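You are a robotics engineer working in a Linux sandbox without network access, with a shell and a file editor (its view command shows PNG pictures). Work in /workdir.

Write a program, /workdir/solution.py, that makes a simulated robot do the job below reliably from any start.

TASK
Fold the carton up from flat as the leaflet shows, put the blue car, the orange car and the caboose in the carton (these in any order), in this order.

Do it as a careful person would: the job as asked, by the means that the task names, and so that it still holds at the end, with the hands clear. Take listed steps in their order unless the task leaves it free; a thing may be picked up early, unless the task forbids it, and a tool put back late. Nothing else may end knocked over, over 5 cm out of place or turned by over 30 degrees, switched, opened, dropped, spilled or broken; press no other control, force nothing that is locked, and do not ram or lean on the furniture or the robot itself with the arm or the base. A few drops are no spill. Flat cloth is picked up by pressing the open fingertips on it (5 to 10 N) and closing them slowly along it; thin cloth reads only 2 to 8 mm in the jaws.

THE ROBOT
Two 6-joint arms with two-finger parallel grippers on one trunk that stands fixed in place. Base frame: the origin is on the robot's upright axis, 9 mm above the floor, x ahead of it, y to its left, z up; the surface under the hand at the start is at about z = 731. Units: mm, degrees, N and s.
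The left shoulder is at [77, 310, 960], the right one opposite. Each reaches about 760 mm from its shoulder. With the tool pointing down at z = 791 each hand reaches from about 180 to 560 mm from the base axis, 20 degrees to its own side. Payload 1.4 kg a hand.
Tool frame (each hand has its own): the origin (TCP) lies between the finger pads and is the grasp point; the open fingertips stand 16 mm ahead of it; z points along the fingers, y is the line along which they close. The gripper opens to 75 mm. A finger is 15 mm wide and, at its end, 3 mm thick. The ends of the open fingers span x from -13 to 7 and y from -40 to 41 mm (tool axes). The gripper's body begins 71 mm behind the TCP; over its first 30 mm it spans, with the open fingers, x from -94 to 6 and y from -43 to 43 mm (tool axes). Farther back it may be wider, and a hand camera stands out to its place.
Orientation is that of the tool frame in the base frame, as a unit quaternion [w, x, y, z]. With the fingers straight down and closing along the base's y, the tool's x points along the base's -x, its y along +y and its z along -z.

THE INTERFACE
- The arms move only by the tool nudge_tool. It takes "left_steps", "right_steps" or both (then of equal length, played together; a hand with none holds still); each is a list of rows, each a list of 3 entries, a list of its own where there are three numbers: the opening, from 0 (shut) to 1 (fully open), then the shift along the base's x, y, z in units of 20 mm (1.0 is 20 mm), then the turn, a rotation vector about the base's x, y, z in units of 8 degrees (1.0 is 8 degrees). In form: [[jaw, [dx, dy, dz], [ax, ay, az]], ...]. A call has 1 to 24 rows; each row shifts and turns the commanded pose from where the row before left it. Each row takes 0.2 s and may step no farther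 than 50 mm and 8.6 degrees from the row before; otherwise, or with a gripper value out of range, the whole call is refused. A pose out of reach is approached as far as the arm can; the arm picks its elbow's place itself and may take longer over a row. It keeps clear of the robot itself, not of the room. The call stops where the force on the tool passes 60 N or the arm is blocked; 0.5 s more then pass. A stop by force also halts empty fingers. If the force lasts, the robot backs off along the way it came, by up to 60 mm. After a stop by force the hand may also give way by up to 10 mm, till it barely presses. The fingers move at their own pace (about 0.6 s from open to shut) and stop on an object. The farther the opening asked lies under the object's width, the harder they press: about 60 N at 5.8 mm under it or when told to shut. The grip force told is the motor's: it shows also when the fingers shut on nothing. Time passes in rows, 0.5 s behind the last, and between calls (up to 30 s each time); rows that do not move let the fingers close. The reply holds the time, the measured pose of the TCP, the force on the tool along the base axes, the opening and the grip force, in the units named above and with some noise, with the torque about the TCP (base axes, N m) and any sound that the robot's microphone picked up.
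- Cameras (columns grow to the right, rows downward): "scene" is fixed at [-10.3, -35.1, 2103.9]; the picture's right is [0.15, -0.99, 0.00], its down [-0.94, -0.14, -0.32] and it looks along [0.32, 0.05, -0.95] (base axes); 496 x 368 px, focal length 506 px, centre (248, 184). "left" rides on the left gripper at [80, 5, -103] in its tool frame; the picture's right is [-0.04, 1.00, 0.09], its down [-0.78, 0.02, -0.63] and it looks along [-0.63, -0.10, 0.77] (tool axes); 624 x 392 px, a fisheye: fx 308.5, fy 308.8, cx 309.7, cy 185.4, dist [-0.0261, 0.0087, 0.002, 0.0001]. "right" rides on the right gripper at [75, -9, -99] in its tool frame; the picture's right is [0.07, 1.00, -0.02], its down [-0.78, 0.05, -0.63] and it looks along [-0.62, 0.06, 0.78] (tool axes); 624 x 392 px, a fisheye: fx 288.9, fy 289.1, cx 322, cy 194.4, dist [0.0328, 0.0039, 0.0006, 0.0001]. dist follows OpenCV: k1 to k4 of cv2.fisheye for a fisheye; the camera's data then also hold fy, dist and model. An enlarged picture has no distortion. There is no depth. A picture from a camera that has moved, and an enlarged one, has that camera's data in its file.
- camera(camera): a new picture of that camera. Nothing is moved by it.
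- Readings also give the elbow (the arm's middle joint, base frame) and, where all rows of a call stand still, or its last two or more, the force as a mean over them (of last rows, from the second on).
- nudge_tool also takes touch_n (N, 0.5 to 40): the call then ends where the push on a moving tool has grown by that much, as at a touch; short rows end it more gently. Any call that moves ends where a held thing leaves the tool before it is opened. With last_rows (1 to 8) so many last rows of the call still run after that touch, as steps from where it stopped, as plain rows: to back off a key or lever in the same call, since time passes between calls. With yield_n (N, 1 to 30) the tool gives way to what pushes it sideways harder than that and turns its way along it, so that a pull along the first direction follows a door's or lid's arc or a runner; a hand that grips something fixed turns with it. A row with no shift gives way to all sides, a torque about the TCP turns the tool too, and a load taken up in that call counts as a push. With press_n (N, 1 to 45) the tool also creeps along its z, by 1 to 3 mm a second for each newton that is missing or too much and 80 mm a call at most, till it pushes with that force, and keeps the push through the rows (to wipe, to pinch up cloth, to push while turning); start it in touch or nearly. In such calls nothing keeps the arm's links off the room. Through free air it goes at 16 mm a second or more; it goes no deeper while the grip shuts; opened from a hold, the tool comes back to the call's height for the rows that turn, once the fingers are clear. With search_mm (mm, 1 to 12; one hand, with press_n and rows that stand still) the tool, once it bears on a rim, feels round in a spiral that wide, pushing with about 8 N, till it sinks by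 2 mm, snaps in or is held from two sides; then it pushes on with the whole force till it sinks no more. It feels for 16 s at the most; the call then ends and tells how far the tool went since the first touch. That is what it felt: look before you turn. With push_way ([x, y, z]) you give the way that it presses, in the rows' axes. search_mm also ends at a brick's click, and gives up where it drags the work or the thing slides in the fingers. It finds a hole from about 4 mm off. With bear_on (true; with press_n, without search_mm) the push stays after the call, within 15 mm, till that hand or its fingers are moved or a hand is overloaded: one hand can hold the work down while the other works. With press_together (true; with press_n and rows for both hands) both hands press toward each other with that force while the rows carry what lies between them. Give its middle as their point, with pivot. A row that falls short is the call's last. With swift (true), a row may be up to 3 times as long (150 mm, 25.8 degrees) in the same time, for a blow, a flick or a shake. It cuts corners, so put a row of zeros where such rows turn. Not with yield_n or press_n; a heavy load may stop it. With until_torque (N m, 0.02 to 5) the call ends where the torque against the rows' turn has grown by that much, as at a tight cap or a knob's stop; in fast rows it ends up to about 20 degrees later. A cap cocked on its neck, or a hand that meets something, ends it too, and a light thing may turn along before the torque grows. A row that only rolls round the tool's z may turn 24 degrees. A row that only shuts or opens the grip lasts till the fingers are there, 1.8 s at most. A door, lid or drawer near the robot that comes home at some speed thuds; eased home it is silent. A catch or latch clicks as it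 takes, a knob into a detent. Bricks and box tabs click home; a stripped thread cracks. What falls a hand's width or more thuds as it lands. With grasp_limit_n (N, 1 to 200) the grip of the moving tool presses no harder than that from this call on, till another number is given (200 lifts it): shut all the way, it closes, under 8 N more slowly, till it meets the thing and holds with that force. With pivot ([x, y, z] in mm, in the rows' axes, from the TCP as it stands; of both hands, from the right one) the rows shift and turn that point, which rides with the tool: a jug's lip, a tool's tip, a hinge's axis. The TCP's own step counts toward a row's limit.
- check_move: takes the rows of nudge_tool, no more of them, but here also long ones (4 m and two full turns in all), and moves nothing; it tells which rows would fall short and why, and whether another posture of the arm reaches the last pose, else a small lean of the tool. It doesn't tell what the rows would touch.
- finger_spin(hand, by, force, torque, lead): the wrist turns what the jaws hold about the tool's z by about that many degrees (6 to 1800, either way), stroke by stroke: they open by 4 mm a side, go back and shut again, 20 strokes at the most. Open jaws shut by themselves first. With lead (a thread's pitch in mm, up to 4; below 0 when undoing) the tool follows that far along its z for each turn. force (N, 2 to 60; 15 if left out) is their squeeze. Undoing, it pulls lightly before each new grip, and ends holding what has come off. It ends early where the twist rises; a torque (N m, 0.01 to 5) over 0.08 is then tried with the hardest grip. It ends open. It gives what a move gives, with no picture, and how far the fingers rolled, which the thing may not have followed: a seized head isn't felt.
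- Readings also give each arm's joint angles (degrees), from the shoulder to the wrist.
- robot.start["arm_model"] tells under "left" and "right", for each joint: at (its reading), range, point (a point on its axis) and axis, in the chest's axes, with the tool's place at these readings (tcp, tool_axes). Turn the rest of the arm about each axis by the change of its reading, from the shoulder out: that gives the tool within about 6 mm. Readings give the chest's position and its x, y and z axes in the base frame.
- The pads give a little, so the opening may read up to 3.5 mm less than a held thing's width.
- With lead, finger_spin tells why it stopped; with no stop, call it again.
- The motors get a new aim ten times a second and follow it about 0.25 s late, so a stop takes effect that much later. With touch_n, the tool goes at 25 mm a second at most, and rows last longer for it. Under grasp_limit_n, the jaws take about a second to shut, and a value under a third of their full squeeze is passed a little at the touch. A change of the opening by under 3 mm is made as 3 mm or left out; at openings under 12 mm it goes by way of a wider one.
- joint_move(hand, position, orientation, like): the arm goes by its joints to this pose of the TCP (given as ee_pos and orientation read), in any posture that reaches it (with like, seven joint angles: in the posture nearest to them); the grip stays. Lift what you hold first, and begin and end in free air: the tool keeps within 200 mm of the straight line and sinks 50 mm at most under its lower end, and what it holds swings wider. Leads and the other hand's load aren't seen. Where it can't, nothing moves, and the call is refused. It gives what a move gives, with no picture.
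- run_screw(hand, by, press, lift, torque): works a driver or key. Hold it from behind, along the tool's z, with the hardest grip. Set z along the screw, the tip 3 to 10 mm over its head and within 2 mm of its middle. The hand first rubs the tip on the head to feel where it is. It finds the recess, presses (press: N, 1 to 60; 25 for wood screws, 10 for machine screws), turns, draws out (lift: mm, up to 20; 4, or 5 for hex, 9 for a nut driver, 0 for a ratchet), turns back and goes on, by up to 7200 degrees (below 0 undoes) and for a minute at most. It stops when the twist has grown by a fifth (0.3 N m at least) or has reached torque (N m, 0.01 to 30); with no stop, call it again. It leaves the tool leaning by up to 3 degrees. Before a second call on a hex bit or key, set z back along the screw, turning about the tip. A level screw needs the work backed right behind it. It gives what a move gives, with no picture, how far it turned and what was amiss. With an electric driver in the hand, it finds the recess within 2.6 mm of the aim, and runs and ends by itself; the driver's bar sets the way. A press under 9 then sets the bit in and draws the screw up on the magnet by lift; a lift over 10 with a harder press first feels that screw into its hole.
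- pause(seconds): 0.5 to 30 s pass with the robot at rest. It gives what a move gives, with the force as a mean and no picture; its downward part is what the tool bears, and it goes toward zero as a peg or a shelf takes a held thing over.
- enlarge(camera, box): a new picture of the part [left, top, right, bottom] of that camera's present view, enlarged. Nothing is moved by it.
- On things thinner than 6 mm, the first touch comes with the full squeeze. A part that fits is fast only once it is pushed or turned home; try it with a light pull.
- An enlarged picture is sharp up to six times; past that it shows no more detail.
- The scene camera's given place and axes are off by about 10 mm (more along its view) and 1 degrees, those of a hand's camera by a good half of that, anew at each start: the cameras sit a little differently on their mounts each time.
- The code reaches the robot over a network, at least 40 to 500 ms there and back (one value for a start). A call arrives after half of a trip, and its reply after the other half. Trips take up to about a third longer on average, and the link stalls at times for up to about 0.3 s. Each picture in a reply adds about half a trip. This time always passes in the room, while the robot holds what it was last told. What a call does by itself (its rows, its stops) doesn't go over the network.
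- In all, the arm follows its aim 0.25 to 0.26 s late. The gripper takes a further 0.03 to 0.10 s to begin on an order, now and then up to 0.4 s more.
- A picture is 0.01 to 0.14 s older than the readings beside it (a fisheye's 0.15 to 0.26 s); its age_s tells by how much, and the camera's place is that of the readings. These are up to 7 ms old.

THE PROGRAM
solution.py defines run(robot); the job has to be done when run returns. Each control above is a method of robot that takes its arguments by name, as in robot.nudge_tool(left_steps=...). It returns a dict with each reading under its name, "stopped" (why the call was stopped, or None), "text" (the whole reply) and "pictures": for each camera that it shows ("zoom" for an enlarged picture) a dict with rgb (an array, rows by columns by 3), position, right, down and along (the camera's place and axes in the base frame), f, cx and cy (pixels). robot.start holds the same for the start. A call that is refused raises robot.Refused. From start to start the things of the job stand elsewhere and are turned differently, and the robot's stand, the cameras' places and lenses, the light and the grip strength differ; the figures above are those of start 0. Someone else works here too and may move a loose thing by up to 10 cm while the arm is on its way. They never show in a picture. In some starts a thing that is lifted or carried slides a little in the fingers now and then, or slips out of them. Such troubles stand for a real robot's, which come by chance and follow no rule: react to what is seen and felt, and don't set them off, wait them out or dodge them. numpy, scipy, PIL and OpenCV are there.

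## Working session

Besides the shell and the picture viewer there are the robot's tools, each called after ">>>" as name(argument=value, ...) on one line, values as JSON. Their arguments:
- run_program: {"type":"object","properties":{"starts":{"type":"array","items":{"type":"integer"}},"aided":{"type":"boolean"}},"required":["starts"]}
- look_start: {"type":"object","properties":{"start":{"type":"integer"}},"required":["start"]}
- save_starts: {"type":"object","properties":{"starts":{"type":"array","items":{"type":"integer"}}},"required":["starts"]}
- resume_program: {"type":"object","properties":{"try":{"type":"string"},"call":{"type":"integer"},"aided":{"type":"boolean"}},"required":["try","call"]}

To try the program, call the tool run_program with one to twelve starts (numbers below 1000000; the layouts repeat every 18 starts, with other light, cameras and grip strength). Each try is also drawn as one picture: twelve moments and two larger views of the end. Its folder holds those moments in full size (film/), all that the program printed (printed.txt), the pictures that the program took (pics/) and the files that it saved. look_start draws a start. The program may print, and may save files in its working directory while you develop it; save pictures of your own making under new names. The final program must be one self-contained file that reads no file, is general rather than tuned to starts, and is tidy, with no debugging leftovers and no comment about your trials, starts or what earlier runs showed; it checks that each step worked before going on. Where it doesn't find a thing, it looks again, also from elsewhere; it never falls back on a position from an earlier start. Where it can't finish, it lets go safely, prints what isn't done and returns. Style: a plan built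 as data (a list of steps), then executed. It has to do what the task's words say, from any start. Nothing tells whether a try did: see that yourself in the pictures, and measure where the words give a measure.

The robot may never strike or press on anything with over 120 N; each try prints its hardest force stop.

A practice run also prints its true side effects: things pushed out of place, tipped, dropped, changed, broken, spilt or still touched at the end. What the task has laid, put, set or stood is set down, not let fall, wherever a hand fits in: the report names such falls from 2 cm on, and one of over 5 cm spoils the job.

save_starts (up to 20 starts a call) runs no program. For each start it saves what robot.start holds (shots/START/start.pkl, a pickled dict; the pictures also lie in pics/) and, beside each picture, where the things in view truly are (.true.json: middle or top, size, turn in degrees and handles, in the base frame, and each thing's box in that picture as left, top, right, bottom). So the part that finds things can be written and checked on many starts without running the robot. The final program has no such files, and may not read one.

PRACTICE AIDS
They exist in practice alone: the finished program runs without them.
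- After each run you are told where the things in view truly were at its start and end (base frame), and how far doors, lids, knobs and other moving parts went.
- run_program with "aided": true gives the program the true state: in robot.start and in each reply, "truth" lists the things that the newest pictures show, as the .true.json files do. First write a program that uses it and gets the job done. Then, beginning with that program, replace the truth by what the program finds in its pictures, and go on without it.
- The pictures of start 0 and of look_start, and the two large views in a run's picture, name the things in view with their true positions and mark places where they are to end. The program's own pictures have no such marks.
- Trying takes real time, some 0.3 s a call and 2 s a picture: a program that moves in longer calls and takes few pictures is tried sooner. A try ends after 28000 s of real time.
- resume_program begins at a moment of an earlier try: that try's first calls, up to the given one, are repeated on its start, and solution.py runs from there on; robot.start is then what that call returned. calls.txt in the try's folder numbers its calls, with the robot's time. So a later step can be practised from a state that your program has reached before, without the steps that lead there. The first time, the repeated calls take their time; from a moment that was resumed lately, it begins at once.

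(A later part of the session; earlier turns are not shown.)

```bash
cd /workdir && sed -n 1,300p src/70_folding.py
```

```text
# ---------------------------------------------------------------- folding

HOLD_FORCE = 40.0
CARD_GRIP = 30.0
FLAT, LIFTED = 7.0, 18.0
PINCH_SPAN = 68.0
# The opening, the inward tilt and the outer fingertip's height while the jaws close a side wall.
CLOSING = np.repeat([(35, 0, 23), (35, 6, 14), (31, 8, 15), (26, 8, 15), (20, 6, 16), (14, 3, 17), (7.5, 0, 19)], 3, 0)
EASY = 26.0


def pad(rotation, jaw, inner):
    """The lowest point of the pad that lies towards (inner = 1) or away from (-1) the frame's +x."""
    return TIP + vec(-5.5 * np.tanh(8 * rotation[2, 0]), inner * np.sign(rotation[0, 1]) * jaw / 2, 0)


def across_crease(yaw, lean, tilt=0.0):
    """Jaws closing along the frame's x, leaning along the crease, the hand tilted inwards over it."""
    return turn(Y, tilt) @ turn(X, lean) @ downward(yaw)


def ray(angle):
    """Along a panel that has been folded this far, in the frame that faces it."""
    return vec(-cos(angle), 0, sin(angle))


def flap_edge(y, upright, roll):
    """The side flap's free edge, with the outer wall so far up and the inner wall so far rolled."""
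    return (vec(-SIDE_HINGE, y, CARD / 2) + WALL_HEIGHT * ray(upright) + (INNER_HINGE - TOP_HINGE) * ray(upright + roll / 2)
            + (SIDE_EDGE - INNER_HINGE) * ray(upright + roll) - CARD / 2 * ray(upright + roll + 90))


def on_flap(frame, y, rotation, shape, jaw, inner, depth):
    """A fingertip pushing the side flap on, so far below the flap's edge."""
    heading, steepest = sum(shape), np.degrees(np.arctan2(-rotation[2, 2], rotation[0, 2]))
    push = np.interp(heading, (0, 40, 90, 160, 225, 245), (0.5, 1.5, 2.2, 3.2, 3.2, 0))
    force = push * ray(np.interp(heading, (0, 90, 160, 225, 270), (90, 180, 230, 285, 360)))
    force -= np.interp(heading, (20, 60), (1.5, 0)) * ray(shape[0] + shape[1] / 2)
    at = pad(rotation, jaw + np.interp(heading, (90, 180), (10, 0)) * (inner > 0), inner)
    return way(frame, flap_edge(y, *shape) - depth * ray(max(heading, steepest)), rotation, jaw, at, force)


def on_wall(frame, y, rotation, angle, effort, last_jaw=34):
    """The outer pad carrying a wall round its crease; at first it lifts the edge by friction."""
    steepest = np.degrees(np.arctan2(-rotation[2, 2], rotation[0, 2]))
    jaw, depth = np.interp(angle, (30, 90), (FULL_JAW, last_jaw)), np.interp(angle, (35, 75), (11, 14))
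    point = vec(-WALL_HINGE - CARD / 2 * sin(angle), y, CARD / 2) + WALL_HEIGHT * ray(angle) - depth * ray(max(angle, steepest))
    bend = np.interp(angle, (20, 45, 90, 150), (0, 3.5, 6.5, 9))
    force = bend * ray(angle + 90) - np.interp(angle, (20, 60), (5, 1)) * ray(angle)
    return way(frame, point, rotation, jaw, pad(rotation, jaw, -1), effort * force)


def splinted(frame, y, yaw, lean, upright, heading, jaw, push):
    """The jaws round the side flap down to just past its top crease, so that only this crease can bend."""
    rotation = across_crease(yaw, lean, heading - 90)
    point = vec(-SIDE_HINGE, y, CARD / 2) + (WALL_HEIGHT - 5) * ray(upright)
    return way(frame, point, rotation, jaw, pad(rotation, 0, 1), push * ray(upright + 90))


def run_up(frame, first, gap, height=35):
    """Comes down outside an edge, so as to meet it from the side."""
    outside = shifted(first, -gap * frame[:3, 0])
    return [shifted(outside, height * Z - 8 * frame[:3, 0]), outside]


def astride_flap(frame, y, yaw, lean, slant, roll, reach):
    """The inner fingertip on the inner wall, so far from its crease, and the other behind the outer wall, below its top."""
    jaw = max((10 + reach * sin(roll)) / cos(slant) + 2, (16 + reach * cos(roll)) / sin(-slant))
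    return on_flap(frame, y, across_crease(yaw, lean, slant), (90, roll), min(jaw, FULL_JAW), 1, 58 - reach)


def mounting_flap(frame, y, yaw, lean, tilt):
    """The inner finger ploughs the outer wall upright and rides onto the inner wall; the other keeps it from falling back."""
    ways = []
    for angle, push in ((18, 0), (28, 4), (38, 5), (50, 4), (65, 4), (78, 4)):
        rotation = across_crease(yaw, lean, np.interp(angle, (30, 70), (tilt / 2, tilt)))
        point, jaw = vec(-SIDE_HINGE, y, CARD / 2) + 52 * ray(angle) + 4.5 * ray(angle - 90), np.interp(angle, (50, 78), (14, 45))
        ways.append(way(frame, point, rotation, jaw, pad(rotation, jaw, 1), push * ray(angle + 90)))
    outside = shifted(ways[0], -75 * frame[:3, 0] + 10 * Z)
    ways.append(on_flap(frame, y, rotation, (84, 55), jaw, 1, 58))
    last = astride_flap(frame, y, yaw, lean, tilt, 64, 25)
    return [shifted(outside, 45 * Z), outside, *ways, on_flap(frame, y, rotation, (90, 60), last.jaw, 1, 45), last]


def catching_flap(frame, y, yaw, lean, tilt, upright):
    """The open jaws come down round a flap that has sprung back curled, and the outer pad stands it up."""
    frame = frame @ pose_of((WALL_HINGE - SIDE_HINGE) * X)
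    ways = [on_wall(frame, y, across_crease(yaw, lean, np.interp(angle, (50, 90), (tilt / 2, tilt))), angle, 0.5, FULL_JAW)
            for angle in np.linspace(max(16, upright - 5), 95, 8)]
    return run_up(frame, ways[0], 9, 60) + ways


def rolling_down(frame, y, yaw, lean, tilt, curl):
    """The inner finger rolls the inner wall down into the carton."""
    rolls = np.linspace(np.clip(curl, 70, 110), 145, 8)
    stages = zip(np.interp(rolls, (70, 115, 145), (tilt, -20, -8)), rolls, np.interp(rolls, (70, 145), (26, 44)))
    return [astride_flap(frame, y, yaw, lean, *stage) for stage in stages] + closing_up(frame, y, yaw, lean)


def closing_up(frame, y, yaw, lean):
    """The jaws close the doubled wall; rocking back on its top as they do so lifts the tabs over the floor."""
    ways = []
    for jaw, slant, z in CLOSING:
        rotation, behind = across_crease(yaw, lean, slant), SIDE_HINGE + 0.5 + 45 * sin(slant)
        ways.append(way(frame, vec(-behind, y, z), rotation, jaw, pad(rotation, jaw, -1)))
    return ways


def awkwardness(carton):
    """Grows as the carton lies farther from square in front of the robot."""
    return abs(carton[0, 3] - 395) / 8 + abs(carton[1, 3]) / 16 + abs(yaw_of(carton)) / 3


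class Moves:
    """Works out the ways in which the hands could bend each crease, best first."""

    def __init__(self, rig, space):
        self.rig, self.space = rig, space

    def stances(self, places, tilts):
        """Hands, places along a crease and turns of the tool to choose from."""
        return product(self.rig.hands, places, (90, -90), range(-40, 41, 10), tilts)

    def pinches(self, wall):
        """The open fingers stand astride a flat wall, from its edge to past its crease, and tilt."""
        space, options = self.space, []
        frame = space.carton @ facing(wall)
        for hand, y, yaw, lean, angle in self.stances(range(-90, 91, 30), (32, 36)):
            rotation = across_crease(yaw, lean, -2.5 if space.folds[wall] < FLAT else 0.5)
            pin, point = pad(rotation, FULL_JAW, 1), vec(PINCH_SPAN - WALL_EDGE, y, CARD)
            landed = way(frame, point, rotation, FULL_JAW, pin)
            tilted = way(frame, point, turn(Y, angle) @ rotation, FULL_JAW, pin, -HOLD_FORCE * Z)
            rim = BOARD_HALF[0] - abs(within(space.board, carry(frame, vec(-WALL_EDGE, y, 0)))[0])
            cost = abs(lean) / 2 + abs(y) / 15 + np.interp(rim, (-25, -8, 8, 18), (15, 60, 60, 0)) + 36 - angle
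            options.append(Option(cost, hand, [shifted(landed, 30 * Z), landed, tilted, shifted(tilted, 37 * Z)], angle))
        return [best(space.rank(options, space.standing(with_ears(wall))))]

    def wall_sweeps(self, wall):
        """A pad takes the lifted edge and sweeps the wall far past upright, since it springs back."""
        space, options = self.space, []
        frame = space.carton @ facing(wall)
        for hand, y, yaw, lean, tilt in self.stances((-90, -60, -30, 0, 30, 60, 90), (-20, -10, -3)):
            start = max(14, 20 + tilt, space.folds[wall] - 12)
            stages = [(angle, 1) for angle in np.r_[start, np.linspace(start, 152, 13), 152]] + [(125, 0), (95, 0), (60, 0)]
            ways = [on_wall(frame, y, across_crease(yaw, lean, np.interp(angle, (40, 90), (tilt, tilt / 2))), angle, effort)
                    for angle, effort in stages]
            ways = run_up(frame, ways[0], 12) + ways + [shifted(ways[-1], 35 * Z)]
            options.append(Option(abs(lean) / 2 + (tilt + 20) / 2 + abs(y) / 20, hand, ways))
        moving = [rim_points(with_ears(wall), {**space.folds, wall: angle}) for angle in range(105, 151, 15)]
        return self.with_pin(space.rank(options, space.standing(with_ears(wall))), moving)

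    def wall_raisings(self, wall):
        sweep = self.wall_sweeps(wall)
        return sweep if self.space.folds[wall] >= LIFTED else [max(*self.pinches(wall), sweep[0], key=cost_of)]

    def ear_sweeps(self, ear, farthest=158):
        """The shut fingers sweep an ear in and on, so that it springs back to nearly square."""
        space, wall, options = self.space, Panel("wall", ear.x, 0), []
        start, leaning, touch = space.folds[ear], min(space.folds[wall], 70), vec(ear.x * 118, ear.y * 153, CARD / 2)
        angles = np.r_[max(start - 25, -3), np.linspace(start, farthest, 11), 115, 80, 50]
        stages = [{ear: angle, wall: np.interp(angle, (100, farthest), (leaning, 54))} for angle in angles]
        plates = [space.carton @ panel_pose(ear, folds) for folds in stages]
        pushes = [0] + [crease_torque(angle, start, 56) / 46 + 0.5 for angle in angles[1:-3]] + [0] * 3
        ridges = np.vstack([along(tip, root, 2) for tip, root in FINGER_RIDGES])
        ridges = np.vstack([ridges, ridges * (1, -1, 1)]) - TIP
        for yaw, ahead, left in product(range(-120, 121, 30), (-20, -10, 0, 12, 24, 36), (-24, -12, 0, 12, 24)):
            rotation = space.carton[:3, :3] @ downward(yaw, ahead, left)
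            ways, overhang = [], []
            for plate, push in zip(plates, pushes):
                local = plate[:3, :3].T @ rotation
                finger = ridges @ local.T
                lead = finger[finger[:, 0] * ear.x < 20, 2].max()
                ways.append(way(plate, touch - (lead + CARD / 2) * Z, local, 0, force=push * Z))
                overhang.append(lead)
            ways[0] = shifted(ways[0], 18 * cos(angles[0]) * ear.x * space.carton[:3, 0])
            lifts = [max(0, 9 - within(space.carton, carry(w.pose, TIP))[2]) for w in ways]
            ways = [w._replace(pose=shifted(w, lift * Z).pose) for w, lift in zip(ways, lifts)]
            ways = [shifted(ways[0], 45 * Z), *ways, shifted(ways[-1], 35 * Z)]
            cost = np.hypot(ahead, left) / 3 + max(overhang[4:]) / 2 + overhang[-4]
            options += [Option(cost, hand, ways) for hand in self.rig.hands]
        moving = [rim_points([ear], folds) for folds in stages[-8:-3:2]]
        return self.with_pin(space.rank(options, space.standing([ear]), enough=8), moving)

    def side_sweeps(self, outer):
        """A pad takes the side flap's lifted edge and raises the flap as a whole.

        The jaws then break the top crease, which would otherwise stay stiff and keep the tabs
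        out of their slots, and stand the outer wall upright.
        """
        space, flap, options = self.space, side_flap(outer), []
        frame = space.carton @ facing(outer)
        for hand, y, yaw, lean, tilt in self.stances((-10, 0, 10), (-30, -20)):
            rotation = across_crease(yaw, lean, tilt)
            ways = [on_flap(frame, y, rotation, shape, jaw, -1, depth) for *shape, jaw, depth in (
                *[(7, 4, 75, 15)] * 2, (14, 12, 75, 15), (22, 20, 75, 15), (30, 28, 70, 15), (42, 28, 60, 15),
                (55, 22, 48, 15), (62, 16, 40, 15), (64, 10, 40, 38), (66, 4, 40, 62))]
            ways += [splinted(frame, y, yaw, lean, *stage) for stage in (
                (76, 70, 14, 1), *[(70, 70, 0, 0)] * 5, (58, 80, 0, -4), (45, 90, 0, -7), (30, 100, 0, -7),
                *[(15, 106, 0, -8)] * 2, (45, 100, 0, 0), (75, 98, 0, 3), (91, 96, 0, 4),
                (70, 85, 0, 1), (48, 78, 0, 0), (48, 78, 30, 0))]
            ways = run_up(frame, ways[0], 16) + ways + [shifted(ways[-1], -80 * ways[-1].pose[:3, 2])]
            options.append(Option(abs(lean) + (tilt + 30) + abs(y) / 6, hand, ways))
        moving = [rim_points(flap, dict(zip(flap, (92, 5))))]
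        return self.team(space.rank(options, space.standing(whole_side(outer))), partial(self.clamps, walls=WALLS, moving=moving))

    def rolls(self, inner):
        """One finger rolls the inner wall over and down, and the other backs the outer wall.

        The ear of a wall that leans out would prop the inner wall up, so the other hand holds
        one wall upright till the inner wall lies over its ear, and then the other wall.
        """
        space, flap, options = self.space, side_flap(inner), []
        frame, (upright, curl) = space.carton @ facing(inner), map(space.folds.get, flap)
        for hand, *stance in self.stances((-25, 0, 25), (-38, -30, -22)):
            over = catching_flap(frame, *stance, upright) if curl > CURLED else mounting_flap(frame, *stance)
            y, _, lean, tilt = stance
            cost = abs(lean) / 2 + tilt + 38 + abs(y) / 5
            options.append(Option(cost, hand, over + rolling_down(frame, *stance, curl), len(over)))
        moving = [rim_points(flap, dict(zip(flap, (95, roll)))) for roll in range(40, 160, 20)]
        ranked = space.rank(options, space.standing(whole_side(inner)), enough=8)
        leaning = [wall for wall in WALLS if space.folds[wall] < 80]
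        if leaning and curl < CURLED:
            return self.team(ranked, *[partial(self.clamps, walls=[wall], moving=moving) for wall in WALLS])
        if leaning or upright < 20:
            return self.team(ranked, partial(self.clamps, walls=leaning or WALLS, moving=moving))
        return self.with_pin(ranked, moving)

    def straddles(self, inner):
        """The fingers come astride a side wall that is rolled in, but whose tabs haven't found their slots."""
        frame, options = self.space.carton @ facing(inner), []
        for hand, y, yaw, lean, _ in self.stances((-25, 0, 25), [0]):
            ways = closing_up(frame, y, yaw, lean)
            options.append(Option(abs(lean) / 2 + abs(y) / 5, hand, [shifted(ways[0], 65 * Z), *ways]))
        return self.with_pin(self.space.rank(options, self.space.standing(whole_side(inner)), enough=8), [])

    def presses(self, inner):
        """The ends of the shut fingers lie across the top of a side wall."""
        frame, options = self.space.carton @ facing(inner), []
        for hand, y, yaw, askew, lean, tilt in product(
                self.rig.hands, (-40, 0, 40), (0, 180), (-40, -20, 0, 20, 40), range(-30, 31, 10), (-10, 0, 10)):
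            on_top = way(frame, vec(-INSIDE[1] - 2, y, WALL_HEIGHT + 4), across_crease(yaw + askew, lean, tilt), 0)
            cost = abs(askew) / 5 + abs(lean) / 4 + abs(tilt) + abs(y) / 20
            options.append(Option(cost, hand, [shifted(on_top, 30 * Z), on_top, pushing(on_top, TIP, -HOLD_FORCE * Z)]))
        return [best(self.space.rank(options, self.space.standing(whole_side(inner))))]

    def in_the_way(self, moving, without=()):
        return np.vstack([self.space.standing(without)] + [carry(self.space.carton, points) for points in moving])

    def pins(self, hand, moving):
        """The shut fingers press the floor down, clear of the card that is to move."""
        options = []
        for x, y, yaw, ahead, left in product(
                (-40, -15, 15, 40), (-25, 0, 25, 50, 75), (-60, -30, 0, 30, 60), (-10, 0, 12, 24, 36), (0, 12, 24, 36)):
            rotation = downward(yaw, ahead, -hand.side * left)
            pressed = way(self.space.carton, vec(x, hand.side * y, CARD), rotation, 0, force=-HOLD_FORCE * Z)
            options.append(Option(np.hypot(ahead, left) / 2 + np.hypot(x, y) / 10 + abs(yaw) / 30, hand, [pressed]))
        return [option._replace(ways=[shifted(option.ways[0], rise * Z) for rise in (12, 0)] + option.ways)
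                for option in self.space.rank(options, self.in_the_way(moving), enough=10)]

    def clamps(self, hand, walls, moving=()):
        """The fingers close round one of the walls, which sets it upright, and press the floor down at its foot."""
        ranked = []
        for wall in walls:
            frame, start, options = self.space.carton @ facing(wall), min(self.space.folds[wall], UPRIGHT), []
            stages = [(30 * cos(start), z, 68) for z in (80, 11)]
            stages += [(36 * cos(angle), 11 + 50 * (sin(angle) - sin(start)), 5 + 56 * cos(angle))
                       for angle in np.linspace(start, 90, 4)] + [(0, 12, 5), (0, CARD, 5)]
            for y, yaw, lean in product(range(-75, 76, 15), (90, -90), range(-40, 41, 10)):
                rotation = across_crease(yaw, lean)
                ways = [way(frame, vec(-WALL_HINGE - out, y, z), rotation, jaw, pad(rotation, 0, 1)) for out, z, jaw in stages]
                options.append(Option(abs(lean) / 2 + abs(y) / 20, hand, ways + [pushing(ways[-1], TIP, -22 * Z)], wall))
            ranked += self.space.rank(options, self.in_the_way(moving, [wall] + OUTERS + INNERS), enough=10)
        return ranked

    def haul(self, place, grips):
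        """The best of the grips on a wall that can take the carton to the place."""
        options = []
        for grip in grips:
            held = np.linalg.inv(self.space.carton) @ shifted(grip.ways[-3], 5 * Z).pose
            path = [Way(pose @ held, 0) for pose in poses_between(self.space.carton, place, 5)]
            free = path[-1]._replace(jaw=grip.ways[0].jaw)
            options.append(Option(grip.cost, grip.hand, path + [free, shifted(free, 65 * Z)], grip))
        return best(self.space.rank(options))

    def places(self):
        """Places on the board to which the carton can slide past the cars, those that suit both arms first."""
        space, options = self.space, []
        rim, corners, outside = rim_points(space.folds, space.folds), flat_corners(FLOOR), space.without(space.packed()).cars
        rim = np.vstack([rim, *product((-40, 0, 40), (-225, -200, 200, 225), [CARD])])

        def room(pose):
            return np.min([beside(car, carry(pose, rim)) for car in outside.values()], initial=60)

        least = min(room(space.carton) - 2, 12)
        for x, y, yaw in product(range(-60, 61, 15), range(-140, 141, 20), range(-24, 25, 6)):
            pose = level_pose(*carry(space.board, vec(x, y, 0))[:2], space.carton[2, 3], yaw)
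            on_board = np.abs(within(space.board, carry(pose, corners))[:, 0]).max() < BOARD_HALF[0]
            if on_board and within(space.board, carry(pose, rim))[:, 0].max() < 180 and room(pose) > least:
                if min(map(room, poses_between(space.carton, pose, 7))) > least:
                    options.append(Option(awkwardness(pose) + (60 - room(pose)) / 8, None, None, pose))
```

```bash
cd /workdir && sed -n 301,600p src/70_folding.py
```

```text
        return sorted(options, key=cost_of)

    def effort(self, plan, panel):
        try:
            return plan(panel)[0].cost
        except NoRoom:
            return np.inf

    def better_place(self, plan, panel, effort):
        """The haul to a place where the panel is clearly easier to fold, or None."""
        space, here, hauls = self.space, self.space.carton, []
        walls = [wall for wall in WALLS if space.folds[wall] > 45]
        grips = sorted((grip for hand in self.rig.hands for grip in self.clamps(hand, walls)), key=cost_of)[:80]
        places = self.places() if grips else []
        for _ in range(16):
            if not places or (hauls and best(hauls).cost < EASY - 8):
                break
            place = places[0].choice
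            places = [other for other in places if norm(change_between(place, other.choice) * (1, 1, 0, 0, 0, 3)) > 30]
            try:
                haul = self.haul(place, grips)
            except NoRoom:
                continue
            space.move_carton(place)
            hauls.append(haul._replace(cost=self.effort(plan, panel) + awkwardness(place) - awkwardness(here)))
            space.move_carton(here)
        return best(hauls) if hauls and best(hauls).cost < effort - 8 else None

    def with_pin(self, options, moving):
        return self.team(options, partial(self.pins, moving=moving))

    def team(self, options, *kinds):
        """The best of the options that leaves the other hand room for a hold of each kind, and those holds."""
        holds, teams = {}, []
        for work in options[:60]:
            if teams and work.cost > best(teams).cost - 5 * len(kinds):
                break
            if work.hand not in holds:
                holds[work.hand] = [kind(self.rig.other(work.hand)) for kind in kinds]
            chosen = [partner(work, own) for own in holds[work.hand]]
            if all(chosen):
                teams.append(Option(work.cost + sum(map(cost_of, chosen)), None, None, (work, *chosen)))
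        return best(teams).choice


def partner(work, holds):
    """The hold that best keeps out of the working arm's way and keeps the carton from spinning."""
    if not holds:
        return None
    places, forces = np.array([(w.pose[:3, 3], w.wrench[:3]) for w in work.ways]).swapaxes(0, 1)
    levers = places - np.array([hold.ways[-1].pose[None, :3, 3] for hold in holds])
    costs = np.abs(np.cross(levers, forces)[..., 2]).max(1) / 50 + list(map(cost_of, holds))
    balls, fitting = swept(work.hand, work.ways[::2]), []
    for batch in np.array_split(np.argsort(costs), len(holds) // 30 + 1):
        if fitting and best(fitting).cost < costs[batch[0]]:
            break
        held = swept(holds[0].hand, [holds[k].ways[end] for k in batch for end in (0, -1)])
        gaps = ball_gaps(held, balls).reshape(len(batch), -1).min(1)
        fitting += [holds[k]._replace(cost=costs[k] + max(0, 12 - gap)) for k, gap in zip(batch, gaps) if gap > 0]
    return min(fitting, key=cost_of, default=None)


class Folder:
    """Bends the carton's creases."""

    def __init__(self, rig, space, mover, eyes):
        self.rig, self.space, self.mover, self.eyes = rig, space, mover, eyes
        self.moves = Moves(rig, space)
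        self.clicked, self.deeds = set(), {inner: [] for inner in INNERS}

    def arrive(self, option, held=False, later=()):
        """Goes to an option's first waypoint, and moves the option to where that hand then sees the carton."""
        hand = option.hand
        self.mover.travel(hand, [*option.ways, *later], other_stays=held)
        correction = self.eyes.apparent_carton(hand, held) @ np.linalg.inv(self.space.carton)
        ways = [w._replace(pose=correction @ w.pose) for w in option.ways]
        self.rig.settle(hand, ways[0])
        return option._replace(ways=ways)

    def bear_down(self, hand, force, at=TIP):
        """Presses from where the fingers have come to rest, till they sink no further; gives that place of rest."""
        for _ in range(5):
            rest, height = hand.here, hand.reading[2, 3]
            self.rig.move(hand, pushing(rest, at, -force * Z), step=8)
            if height - hand.reading[2, 3] < 0.4 * (height - hand.command[2, 3]):
                break
        return rest

    def prise(self, wall):
        """One fingertip pins the floor while the other squeezes the wall's edge, and the hand tilts."""
        rig, flat = self.rig, self.space.folds[wall] < FLAT
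        _, hand, (_, landed, tilted, clear), angle = self.arrive(*self.moves.pinches(wall))
        frame, shut = self.space.carton @ facing(wall), PINCH_SPAN - 21

        def pressing(waypoint, hook_force, shove):
            rotation = frame[:3, :3].T @ waypoint.pose[:3, :3]
            pinned = pushing(waypoint._replace(jaw=shut), pad(rotation, PINCH_SPAN, 1), shove * frame[:3, 0] - HOLD_FORCE * Z)
            return pushing(pinned, pad(rotation, PINCH_SPAN, -1), hook_force * Z)

        rig.move(hand, landed, step=6)
        bearing = TIP if flat else pad(frame[:3, :3].T @ landed.pose[:3, :3], FULL_JAW, 1)
        self.bear_down(hand, 22, bearing)
        astride = shifted(hand.here, 3 * frame[:3, 0])
        closing = [pressing(astride, hook_force * flat, 4) for hook_force in (-5, -5, -4, -3, -2, -2)]
        rig.move(hand, closing[0]._replace(jaw=FULL_JAW), *closing[1:], grasp_limit_n=10)
        DBG('close', hand, frame, -1)
        rotation = frame[:3, :3].T @ hand.pose[:3, :3]
        pin = pad(rotation, hand.width + 3, 1)
        pivot = within(frame, carry(hand.pose, pin))
        rig.move(hand, *[pressing(way(frame, pivot, turn(Y, tilt) @ rotation, shut, pin), 3, 10 * sin(tilt))
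                         for tilt in np.r_[1, np.linspace(3, angle, 7)]])
        DBG('tilt', hand, frame, -1)
        if shut + 2 < hand.width < FULL_JAW - 3:
            self.space.folds[wall] = sprung_back(self.space.folds[wall] + angle - 2)
        free = shifted(tilted, 7 * Z)
        rig.move(hand, free._replace(jaw=shut), free, free, clear, grasp_limit_n=10)
        DBG('rel', hand, frame, -1)

    def take_hold(self, hold):
        """Lands the holding hand and presses; gives the hold as it was taken."""
        hand, force = hold.hand, -hold.ways[-1].wrench[2]
        self.rig.move(hand, *hold.ways[1:-1], pushing(hold.ways[-2], TIP, -10 * Z), step=10, grasp_limit_n=CARD_GRIP)
        rest = self.bear_down(hand, force)
        DBG('hold', hand, self.space.carton, 0, hold.ways[-1])
        if hold.choice:
            self.space.folds[hold.choice] = UPRIGHT
        return hold._replace(ways=hold.ways[:-1] + [rest, pushing(rest, TIP, -force * Z)])

    def let_go(self, hold):
        loose = shifted(hold.ways[-3], 8 * Z)
        self.rig.move(hold.hand, hold.ways[-2], loose, loose._replace(jaw=hold.ways[0].jaw), hold.ways[0], step=20)

    def against(self, hold, worker, ways, squeeze=CARD_GRIP):
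        """Plays the worker's waypoints while the holder pushes the other way."""
        counter = [pushing(hold.ways[-1], TIP, -0.7 * w.wrench[:3] * (1, 1, 0)) for w in ways]
        for a, b in SPLIT(ways):
            self.rig.play({worker: ways[a:b], hold.hand: counter[a:b]}, step=9, grasp_limit_n=squeeze)
            DBG('w%d' % b, worker, self.space.carton, 0, ways[b - 1])

    def take_places(self, work, hold):
        """One hand takes its hold, and the other comes to the start of its work."""
        hold = self.take_hold(self.arrive(hold))
        return self.arrive(work, held=True), hold

    def sweep(self, work, hold):
        work, hold = self.take_places(work, hold)
        self.against(hold, work.hand, work.ways)
        self.let_go(hold)

    def shift_carton(self, haul):
        """Takes the carton by a wall and slides it to another place on the board."""
        rig, hand = self.rig, haul.hand
        grip = self.arrive(haul.choice, later=haul.ways)
        rig.move(hand, *grip.ways[1:-2], *[grip.ways[-3]._replace(jaw=0)] * 4, step=10, grasp_limit_n=CARD_GRIP)
        DBG('grip', hand, self.space.carton, 0, grip.ways[-3])
        *path, free, clear = haul.ways
        rig.move(hand, *path, *[shifted(path[-1], -5 * Z)] * 2, step=10, swing=3)
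        self.space.move_carton(path[-1].pose @ np.linalg.inv(path[0].pose) @ self.space.carton)
        DBG('haul', hand, self.space.carton, 0, path[-1])
        rig.move(hand, *[shifted(free, 20 * grip.choice.x * self.space.carton[:3, 0])] * 3, clear, step=20)

    def raise_wall(self, wall):
        if self.space.folds[wall] < LIFTED:
            return self.prise(wall)
        self.sweep(*self.moves.wall_sweeps(wall))
        self.space.folds.update(zip(with_ears(wall), (sprung_back(145), -5, -5)))

    def tuck_ear(self, ear):
        self.sweep(*self.moves.ear_sweeps(ear))
        self.space.folds.update({ear: sprung_back(158), Panel("wall", ear.x, 0): 62})

    def get_under(self, outer, work, hold):
        """If the side wall lies flat, the holding hand tips the carton up till the other's fingertip is under it."""
        rig, gripped, flat = self.rig, hold.ways[-3]._replace(jaw=0), self.space.folds[outer] < 20
        if flat:
            rig.move(hold.hand, *[gripped] * 4, shifted(gripped, 42 * Z), step=10, grasp_limit_n=CARD_GRIP)
        DBG('hoist', hold.hand, self.space.carton, 0)
        rig.move(work.hand, *work.ways[1:3], step=9)
        DBG('under', work.hand, self.space.carton, 0, work.ways[2])
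        if flat:
            rig.move(hold.hand, gripped, hold.ways[-1], step=10)
        DBG('down', hold.hand, self.space.carton, 0)

    def raise_side(self, outer):
        work, hold = self.take_places(*self.moves.side_sweeps(outer))
        self.get_under(outer, work, hold)
        self.against(hold, work.hand, work.ways[3:])
        self.let_go(hold)
        self.space.folds.update(zip(side_flap(outer), (sprung_back(105), 25)))

    def roll_side(self, inner):
        work, hold, *further = self.moves.rolls(inner)
        work, hold = self.take_places(work, hold)
        self.get_under(side_flap(inner)[0], work, hold)
        self.against(hold, work.hand, work.ways[3:work.choice])
        self.space.folds.update(zip(whole_side(inner), (90, 62, 90, 90)))
        for second in further:
            self.let_go(hold)
            hold = self.take_hold(self.arrive(second, held=True))
        self.against(hold, work.hand, work.ways[work.choice:-len(CLOSING)])
        if work.hand.pose[2, 3] > work.hand.goal.pose[2, 3] + 14:
            raise Trouble("something props the inner wall up")
        self.seat_tabs(work, hold)

    def reseat_tabs(self, inner):
        self.seat_tabs(*self.take_places(*self.moves.straddles(inner)))

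    def seat_tabs(self, work, hold):
        """Closes the doubled wall, and wipes the inner wall down in a grip so light that it slides on the outer one."""
        rig, hand, closing = self.rig, work.hand, work.ways[-len(CLOSING):]
        for first in (0, 12, 9, 12, 6):
            self.against(hold, hand, closing[first:] + closing[-3:], squeeze=50)
            if hand.width < 11 and hand.squeeze < 18:
                break
        self.bear_down(hand, np.clip(12 + 3.2 * hand.squeeze, HOLD_FORCE, 58))
        DBG('seat', hand, self.space.carton, 0)
        relieved = shifted(closing[-1], min(0, hand.pose[2, 3] + 8 - closing[-1].pose[2, 3]) * Z)
        loose = relieved._replace(jaw=22)
        rig.move(hand, *[relieved] * 3, loose, loose, shifted(loose, 75 * Z), step=15)
        DBG('off', hand, self.space.carton, 0)
        self.let_go(hold)

    def press_home(self, inner):
        _, hand, (above, on_top, _), _ = self.arrive(*self.moves.presses(inner))
        self.rig.move(hand, on_top, pushing(on_top, TIP, -10 * Z), step=6)
        DBG('land', hand, self.space.carton, 0)
        self.bear_down(hand, HOLD_FORCE)
        DBG('top', hand, self.space.carton, 0)
        self.rig.move(hand, on_top, above, step=12)

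    def next_locking(self, inner):
        """What a side wall needs next to get locked: the moves for it, and the deed."""
        if not is_rolled(inner, self.space.folds):
            return self.moves.rolls, self.roll_side
        if self.deeds[inner][-1:] == [self.press_home]:
            return self.moves.straddles, self.reseat_tabs
        return self.moves.presses, self.press_home

    def lockings(self, inner):
        return self.next_locking(inner)[0](inner)

    def lock_side(self, inner):
        deed, clicks = self.next_locking(inner)[1], self.rig.clicks
        if deed == self.roll_side:
            self.clicked.discard(inner)
            self.deeds[inner].clear()
        try:
            deed(inner)
        finally:
            self.clicked |= {inner} if self.rig.clicks > clicks else set()
        self.deeds[inner].append(deed)
        self.space.folds.update(zip(side_flap(inner), (90, 180)))

    def lockedness(self, inner):
        """1 for a side that is rolled in and pressed home, and has clicked or stays shut after all that can be done."""
        presses = self.deeds[inner].count(self.press_home)
        return is_rolled(inner, self.space.folds) * (2 + min(presses, 1) + (inner in self.clicked or presses > 2)) / 4
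```

```bash
cd /workdir && cat src/75_packing.py src/80_job.py; cat dev/t1.py; cat build.sh tools/clean.py tools/brief.sh
```

```text
# ---------------------------------------------------------------- packing

CAR_GRIP = 14.0
CARRY_HEIGHT = 88.0
LET_GO = 9.0


def waist(name, car):
    """Where the middle between the fingertips belongs on a car, in its own frame, and its width there."""
    foot, model = -car.size[2] / 2, MODELS[name]
    if car.roll:
        return vec(0, -np.sign(car.roll) * UNDERFRAME / 2, foot + 11), car.size[1] - UNDERFRAME
    return vec(0, 0, foot + model.eaves * car.size[0] / model.size[0] - 14), car.size[1]


def finger_backs(name, car, height):
    """Points on the outside of both fingers, so high over the car's foot, when they let it go."""
    middle, width = waist(name, car)
    thickness = np.interp(height - car.size[2] / 2 - middle[2], (0, 22, 60), (3, 7, 23))
    return carry(car.pose, middle + np.outer((1, -1), ((width + LET_GO) / 2 + thickness) * Y))


class Packer:
    """Puts the cars into the carton side by side, along its length."""

    def __init__(self, rig, space, mover, eyes, folder):
        self.rig, self.space, self.mover, self.eyes, self.folder = rig, space, mover, eyes, folder
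        self.set_down = set()

    def lane(self, name, x, yaw):
        """The car as it would stand in the carton, so far behind the middle."""
        car = self.space.cars[name]
        return car._replace(pose=self.space.carton @ level_pose(x, 0, CARD + car.size[2] / 2, yaw))

    def berths(self, name):
        """Places for a car that leave the fingers room: by a wall while more cars are to come, else in the widest gap."""
        space, found = self.space, []
        neighbours = [space.cars[other] for other in space.packed() if other != name]
        for side, yaw in product((1, -1), (90, -90)):
            options = []
            for x in range(0, 56):
                placed = self.lane(name, side * x, yaw)
                outline = footprint(placed._replace(size=placed.size + 12))
                high, low = (np.vstack([outline, finger_backs(name, placed, height)]) for height in (WALL_HEIGHT - 4, 44))
                by_wall = INSIDE[0] - np.abs(within(space.carton, high)[:, 0]).max()
                room = min([by_wall] + [beside(other, low).min() for other in neighbours])
                waste = by_wall if len(neighbours) < len(MODELS) - 1 else -room
                options.append(Option(waste + 5 * max(0, -room), None, None, placed.pose))
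            found.append(best(options))
        return [berth.choice for berth in found if berth.cost < best(found).cost + 2]

    def grips(self, name):
        """The jaws close across the car's middle; each option also tells how the car then sits in the hand."""
        space, car, options = self.space, self.space.cars[name], []
        middle, width = waist(name, car)
        for hand, yaw, lean, tilt, spare in product(self.rig.hands, (0, 180), range(-30, 31, 10), (0, 10, -10, 20, -20), (30, 20, 12)):
            square = turn(Y, lean) @ downward(yaw)
            grip = way(car.pose, middle, turn(X, tilt) @ square, min(width + spare, FULL_JAW))
            load = car._replace(pose=np.linalg.inv(way(np.eye(4), middle, square, 0).pose))
            hover = shifted(grip, car.pose[:3, :3] @ turn(X, tilt) @ (62 * Z))
            lifted = shifted(grip, CARRY_HEIGHT * Z)._replace(jaw=0)
            options.append(Option(abs(lean) / 4 + abs(tilt) + (30 - spare) / 2, hand, [hover, grip, lifted], load))
        return space.without([name]).rank(options, space.standing(), enough=10)

    def transfer(self, name, berths):
        """The best way down into one of the berths, with the grip on the car that allows it."""
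        space, options = self.space, []
        for grip, berth in product(self.grips(name), berths):
            low = Way(berth @ np.linalg.inv(grip.choice.pose), 0)
            options.append(Option(grip.cost, grip.hand, [shifted(low, CARRY_HEIGHT * Z), low], grip))
        return best(space.without([name, *space.packed()]).rank(options))

    def prospects(self, name):
        """How hard a car is to pack; while the carton is empty and easy to move, how hard the hardest car is."""
        cars, unknown = self.space.cars, Option(0, None, None)
        if self.space.packed():
            return [self.transfer(name, self.berths(name)) if name in cars else unknown]
        each = [self.transfer(other, [self.lane(other, 0, yaw).pose for yaw in (90, -90)]) for other in cars if self.grips(other)]
        return [max(each, key=cost_of, default=unknown)]

    def urgency(self, name):
        """A car that has fallen into the carton comes first, then one on its side, which needs a berth by a wall."""
        return 2 * (name in self.space.packed()) + (name in self.space.cars and self.space.cars[name].roll != 0)

    def holds_car(self, hand, name):
        return bool(hand.load) and abs(hand.width - waist(name, hand.load)[1]) < 14

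    def pick_up(self, name, grip, later):
        """Takes the car as the hand sees it from right above; gives the waypoints that would put it back."""
        rig, hand = self.rig, grip.hand
        self.mover.travel(hand, grip.ways + later)
        correction = self.eyes.apparent_car(hand, name).pose @ np.linalg.inv(self.space.cars[name].pose)
        hover, low, lifted = (w._replace(pose=correction @ w.pose) for w in grip.ways)
        rig.settle(hand, hover)
        rig.move(hand, low, low, step=8, touch_n=25)
        DBG('at car', hand, self.space.cars[name].pose, 0, low)
        rig.move(hand, *[low._replace(jaw=0)] * 3, grasp_limit_n=CAR_GRIP)
        DBG('grip', hand, self.space.cars[name].pose, 0, low)
        hand.load = grip.choice
        del self.space.cars[name]
        return [lifted, low._replace(jaw=0)]

    def release(self, name, hand):
        """Notes that the hand no longer has the car, which is taken to lie under it."""
        pose, size = hand.pose @ hand.load.pose, hand.load.size
        self.space.cars[name] = hand.load._replace(pose=level_pose(*pose[:2, 3], self.space.carton[2, 3] + CARD + size[2] / 2, yaw_of(pose)))
        hand.load = None

    def put_down(self, name, hand, above, low):
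        """Lowers the car till its wheels bear, opens the jaws a little and rises."""
        try:
            if not self.holds_car(hand, name):
                raise Trouble("the %s isn't in the fingers" % name)
            self.rig.move(hand, shifted(low, 12 * Z), step=8)
            DBG('near', hand, self.space.carton, 0, low)
            self.rig.move(hand, *[shifted(low, -3 * Z)] * 2, step=4)
            DBG('low', hand, self.space.carton, 0, low)
        finally:
            self.release(name, hand)
        free = hand.goal._replace(jaw=hand.width + LET_GO)
        self.rig.move(hand, free, free, above._replace(jaw=free.jaw), step=10)
        DBG('up', hand, self.space.carton, 0, above)

    def pack(self, name):
        self.set_down.discard(name)
        self.eyes.locate_car(name)
        descent = self.transfer(name, self.berths(name))
        hand, way_back = descent.hand, self.pick_up(name, descent.choice, descent.ways)
        try:
            if self.holds_car(hand, name):
                self.rig.move(hand, way_back[0], step=12)
            if self.holds_car(hand, name):
                descent = self.folder.arrive(descent)
        except Trouble:
            with suppress(Trouble):
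                self.mover.travel(hand, way_back)
            self.put_down(name, hand, *way_back)
            raise
        self.put_down(name, hand, *descent.ways)
        self.set_down.add(name)


# ---------------------------------------------------------------- the job

# A step treats each of its parts in any order. Progress tells how far a part is (1 is done),
# prospects how hard it would be where the carton lies, and act has one go at it.
Step = namedtuple("Step", "text parts progress prospects act urgency", defaults=[lambda part: 0])
MOST_GOES, MOST_SETBACKS = 70, 5


class Job:
    """Holds the plan, and works through it with a look at the work after each go."""

    def __init__(self, robot):
        self.rig, self.space = Rig(robot), Space(TABLE_MIDDLE, TABLE_MIDDLE)
        self.mover = Mover(self.rig, self.space)
        self.eyes = Eyes(self.rig, self.space, self.mover)
        self.folder = folder = Folder(self.rig, self.space, self.mover, self.eyes)
        self.packer = packer = Packer(self.rig, self.space, self.mover, self.eyes, folder)
        self.done, self.setbacks = set(), Counter()
        self.plan = [
            Step("raise the front and the back wall", WALLS, self.wall_up, folder.moves.wall_raisings, folder.raise_wall),
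            Step("fold the four ears in", EARS, self.ear_in, folder.moves.ear_sweeps, folder.tuck_ear),
            Step("raise the side walls", OUTERS, self.side_up, folder.moves.side_sweeps, folder.raise_side),
            Step("roll the side walls over till their tabs click", INNERS, folder.lockedness, folder.lockings, folder.lock_side,
                 self.uncurled),
            Step("put the cars in the carton", list(MODELS), self.car_packed, packer.prospects, packer.pack, packer.urgency),
        ]

    def has_rolled_side(self):
        return any(self.space.folds[inner] > CURLED for inner in INNERS)

    def wall_up(self, wall):
        return self.space.folds[wall] / 50 + self.has_rolled_side()

    def ear_in(self, ear):
        return self.space.folds[ear] / (74 - 4 * self.setbacks[ear]) + self.has_rolled_side()

    def side_up(self, outer):
        return max(self.space.folds[panel] for panel in side_flap(outer)) / 18

    def uncurled(self, inner):
        """A flap that has sprung back curled is best left till the other side holds the walls upright."""
        return self.space.folds[inner] < CURLED or is_rolled(inner, self.space.folds)

    def car_packed(self, name):
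        gently = name in self.packer.set_down or self.setbacks[name] > 2
        return (name in self.space.packed()) * (1 if gently else 0.05)

    def open_parts(self, step):
        """The parts that aren't done; one that was done has to fall back clearly to be taken up again."""
        for part in step.parts:
            if step.progress(part) >= 1:
                self.done.add(part)
            elif step.progress(part) < 0.75:
                self.done.discard(part)
        return [part for part in step.parts if part not in self.done]

    def have_a_go(self, step, parts):
        """Treats the easiest of the parts, after sliding the carton to a better place if it is hard to get at."""
        moves, self.space.restlessness = self.folder.moves, 0
        efforts = {part: moves.effort(step.prospects, part) for part in parts}
        part = min(parts, key=lambda part: min(efforts[part], 90) + 50 * self.setbacks[part] - 95 * step.urgency(part))
        before, effort = step.progress(part), efforts[part] + 10 * self.setbacks[part]
        DBG5(self, part, efforts)
        try:
            if effort > EASY and (haul := moves.better_place(step.prospects, part, effort)):
                self.folder.shift_carton(haul)
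                self.eyes.look_over()
            self.space.restlessness = 12 * self.setbacks[part]
            step.act(part)
        except Trouble as trouble:
            print("While trying to %s: %s" % (step.text, trouble))
            self.mover.back_off()
        self.space.restlessness = 0
        self.eyes.look_over()
        if step.progress(part) < min(1, before + 0.08):
            self.setbacks[part] += 1
        else:
            self.rig.left.wariness = self.rig.right.wariness = 0.0

    def execute(self):
        for _ in range(MOST_GOES):
            step = next(filter(self.open_parts, self.plan), None)
            parts = step and [part for part in self.open_parts(step) if self.setbacks[part] < MOST_SETBACKS]
            if not parts:
                return
            self.have_a_go(step, parts)

    def finish(self):
        """Takes the hands away and tells what isn't done."""
        self.mover.back_off()
        for hand in self.rig.hands:
            with suppress(Trouble):
                self.mover.withdraw(hand)
        for step in filter(self.open_parts, self.plan):
            print("Not done: %s (%d of %d left)" % (step.text, len(self.open_parts(step)), len(step.parts)))


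def run(robot):
    job = Job(robot)
    try:
        job.eyes.survey()
        job.execute()
    except Trouble as trouble:
        print("Can't go on: %s" % trouble)
    job.finish()
def run(robot):
    job=boot(robot,globals().get("STATE"))
    try:
        if "STATE" in globals(): job.eyes.look_over()
        job.execute()
    except Trouble as e: print("CAN'T",e)
    job.finish(); print('END',G['spy'].n,G['spy'].t)
#!/bin/bash
cat src/*.py "$@" > solution.py
# builds the final single file without debug hooks
import glob,re
s=''.join(open(f).read() for f in sorted(glob.glob('/workdir/src/*.py')))
s=s.replace('''        for a, b in SPLIT(ways):
            self.rig.play({worker: ways[a:b], hold.hand: counter[a:b]}, step=9, grasp_limit_n=squeeze)
''','''        self.rig.play({worker: ways, hold.hand: counter}, step=9, grasp_limit_n=squeeze)
''')
s=re.sub(r'(?m)^ *DBG\d?\(.*\n','',s)
assert 'DBG' not in s and 'SPLIT' not in s
open('/workdir/solution.py','w').write(s.rstrip()+'\n'); compile(s,'s','exec')
#!/bin/bash
for r in "$@"; do echo "# $r"; grep -E "^==|LOOK|While|CAN|Not done|END|!|found|haul" runs/$r/log.txt | sed -E 's/ r[0-9]+ c[0-9]+ LOOK/:/; s/ t[0-9]+:/:/; s/ err( -?[0-6]){10} \|( -?[0-9]+){3}//; s/ +! [0-9]+ heard: click.*/CK/; s/[0-9]+ haul (.).*c=/haul \1/; s/ sb0//; s/While trying to [^:]*:/TROUBLE/; s/( -?[0-2])+$//; s/\[[^]]*\]//g; s/, approached as far as the arm can//; s/ \(1 is at.*//; s/; the commanded.*//;s/: (89|90|91|88) (89|90|91|88) 90 90 90 90 90 90 179 179/: box/' | cut -c1-${W:-130} | awk '/^==|CK|haul|TROUBLE/{printf "%s ",$0; next}{print}' | awk '/^== (ear|wall)[ 0-9-]*: [ 0-9-]*$/{printf "%s%s ",substr($2,1,1),$5; next}{print}'; done
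```

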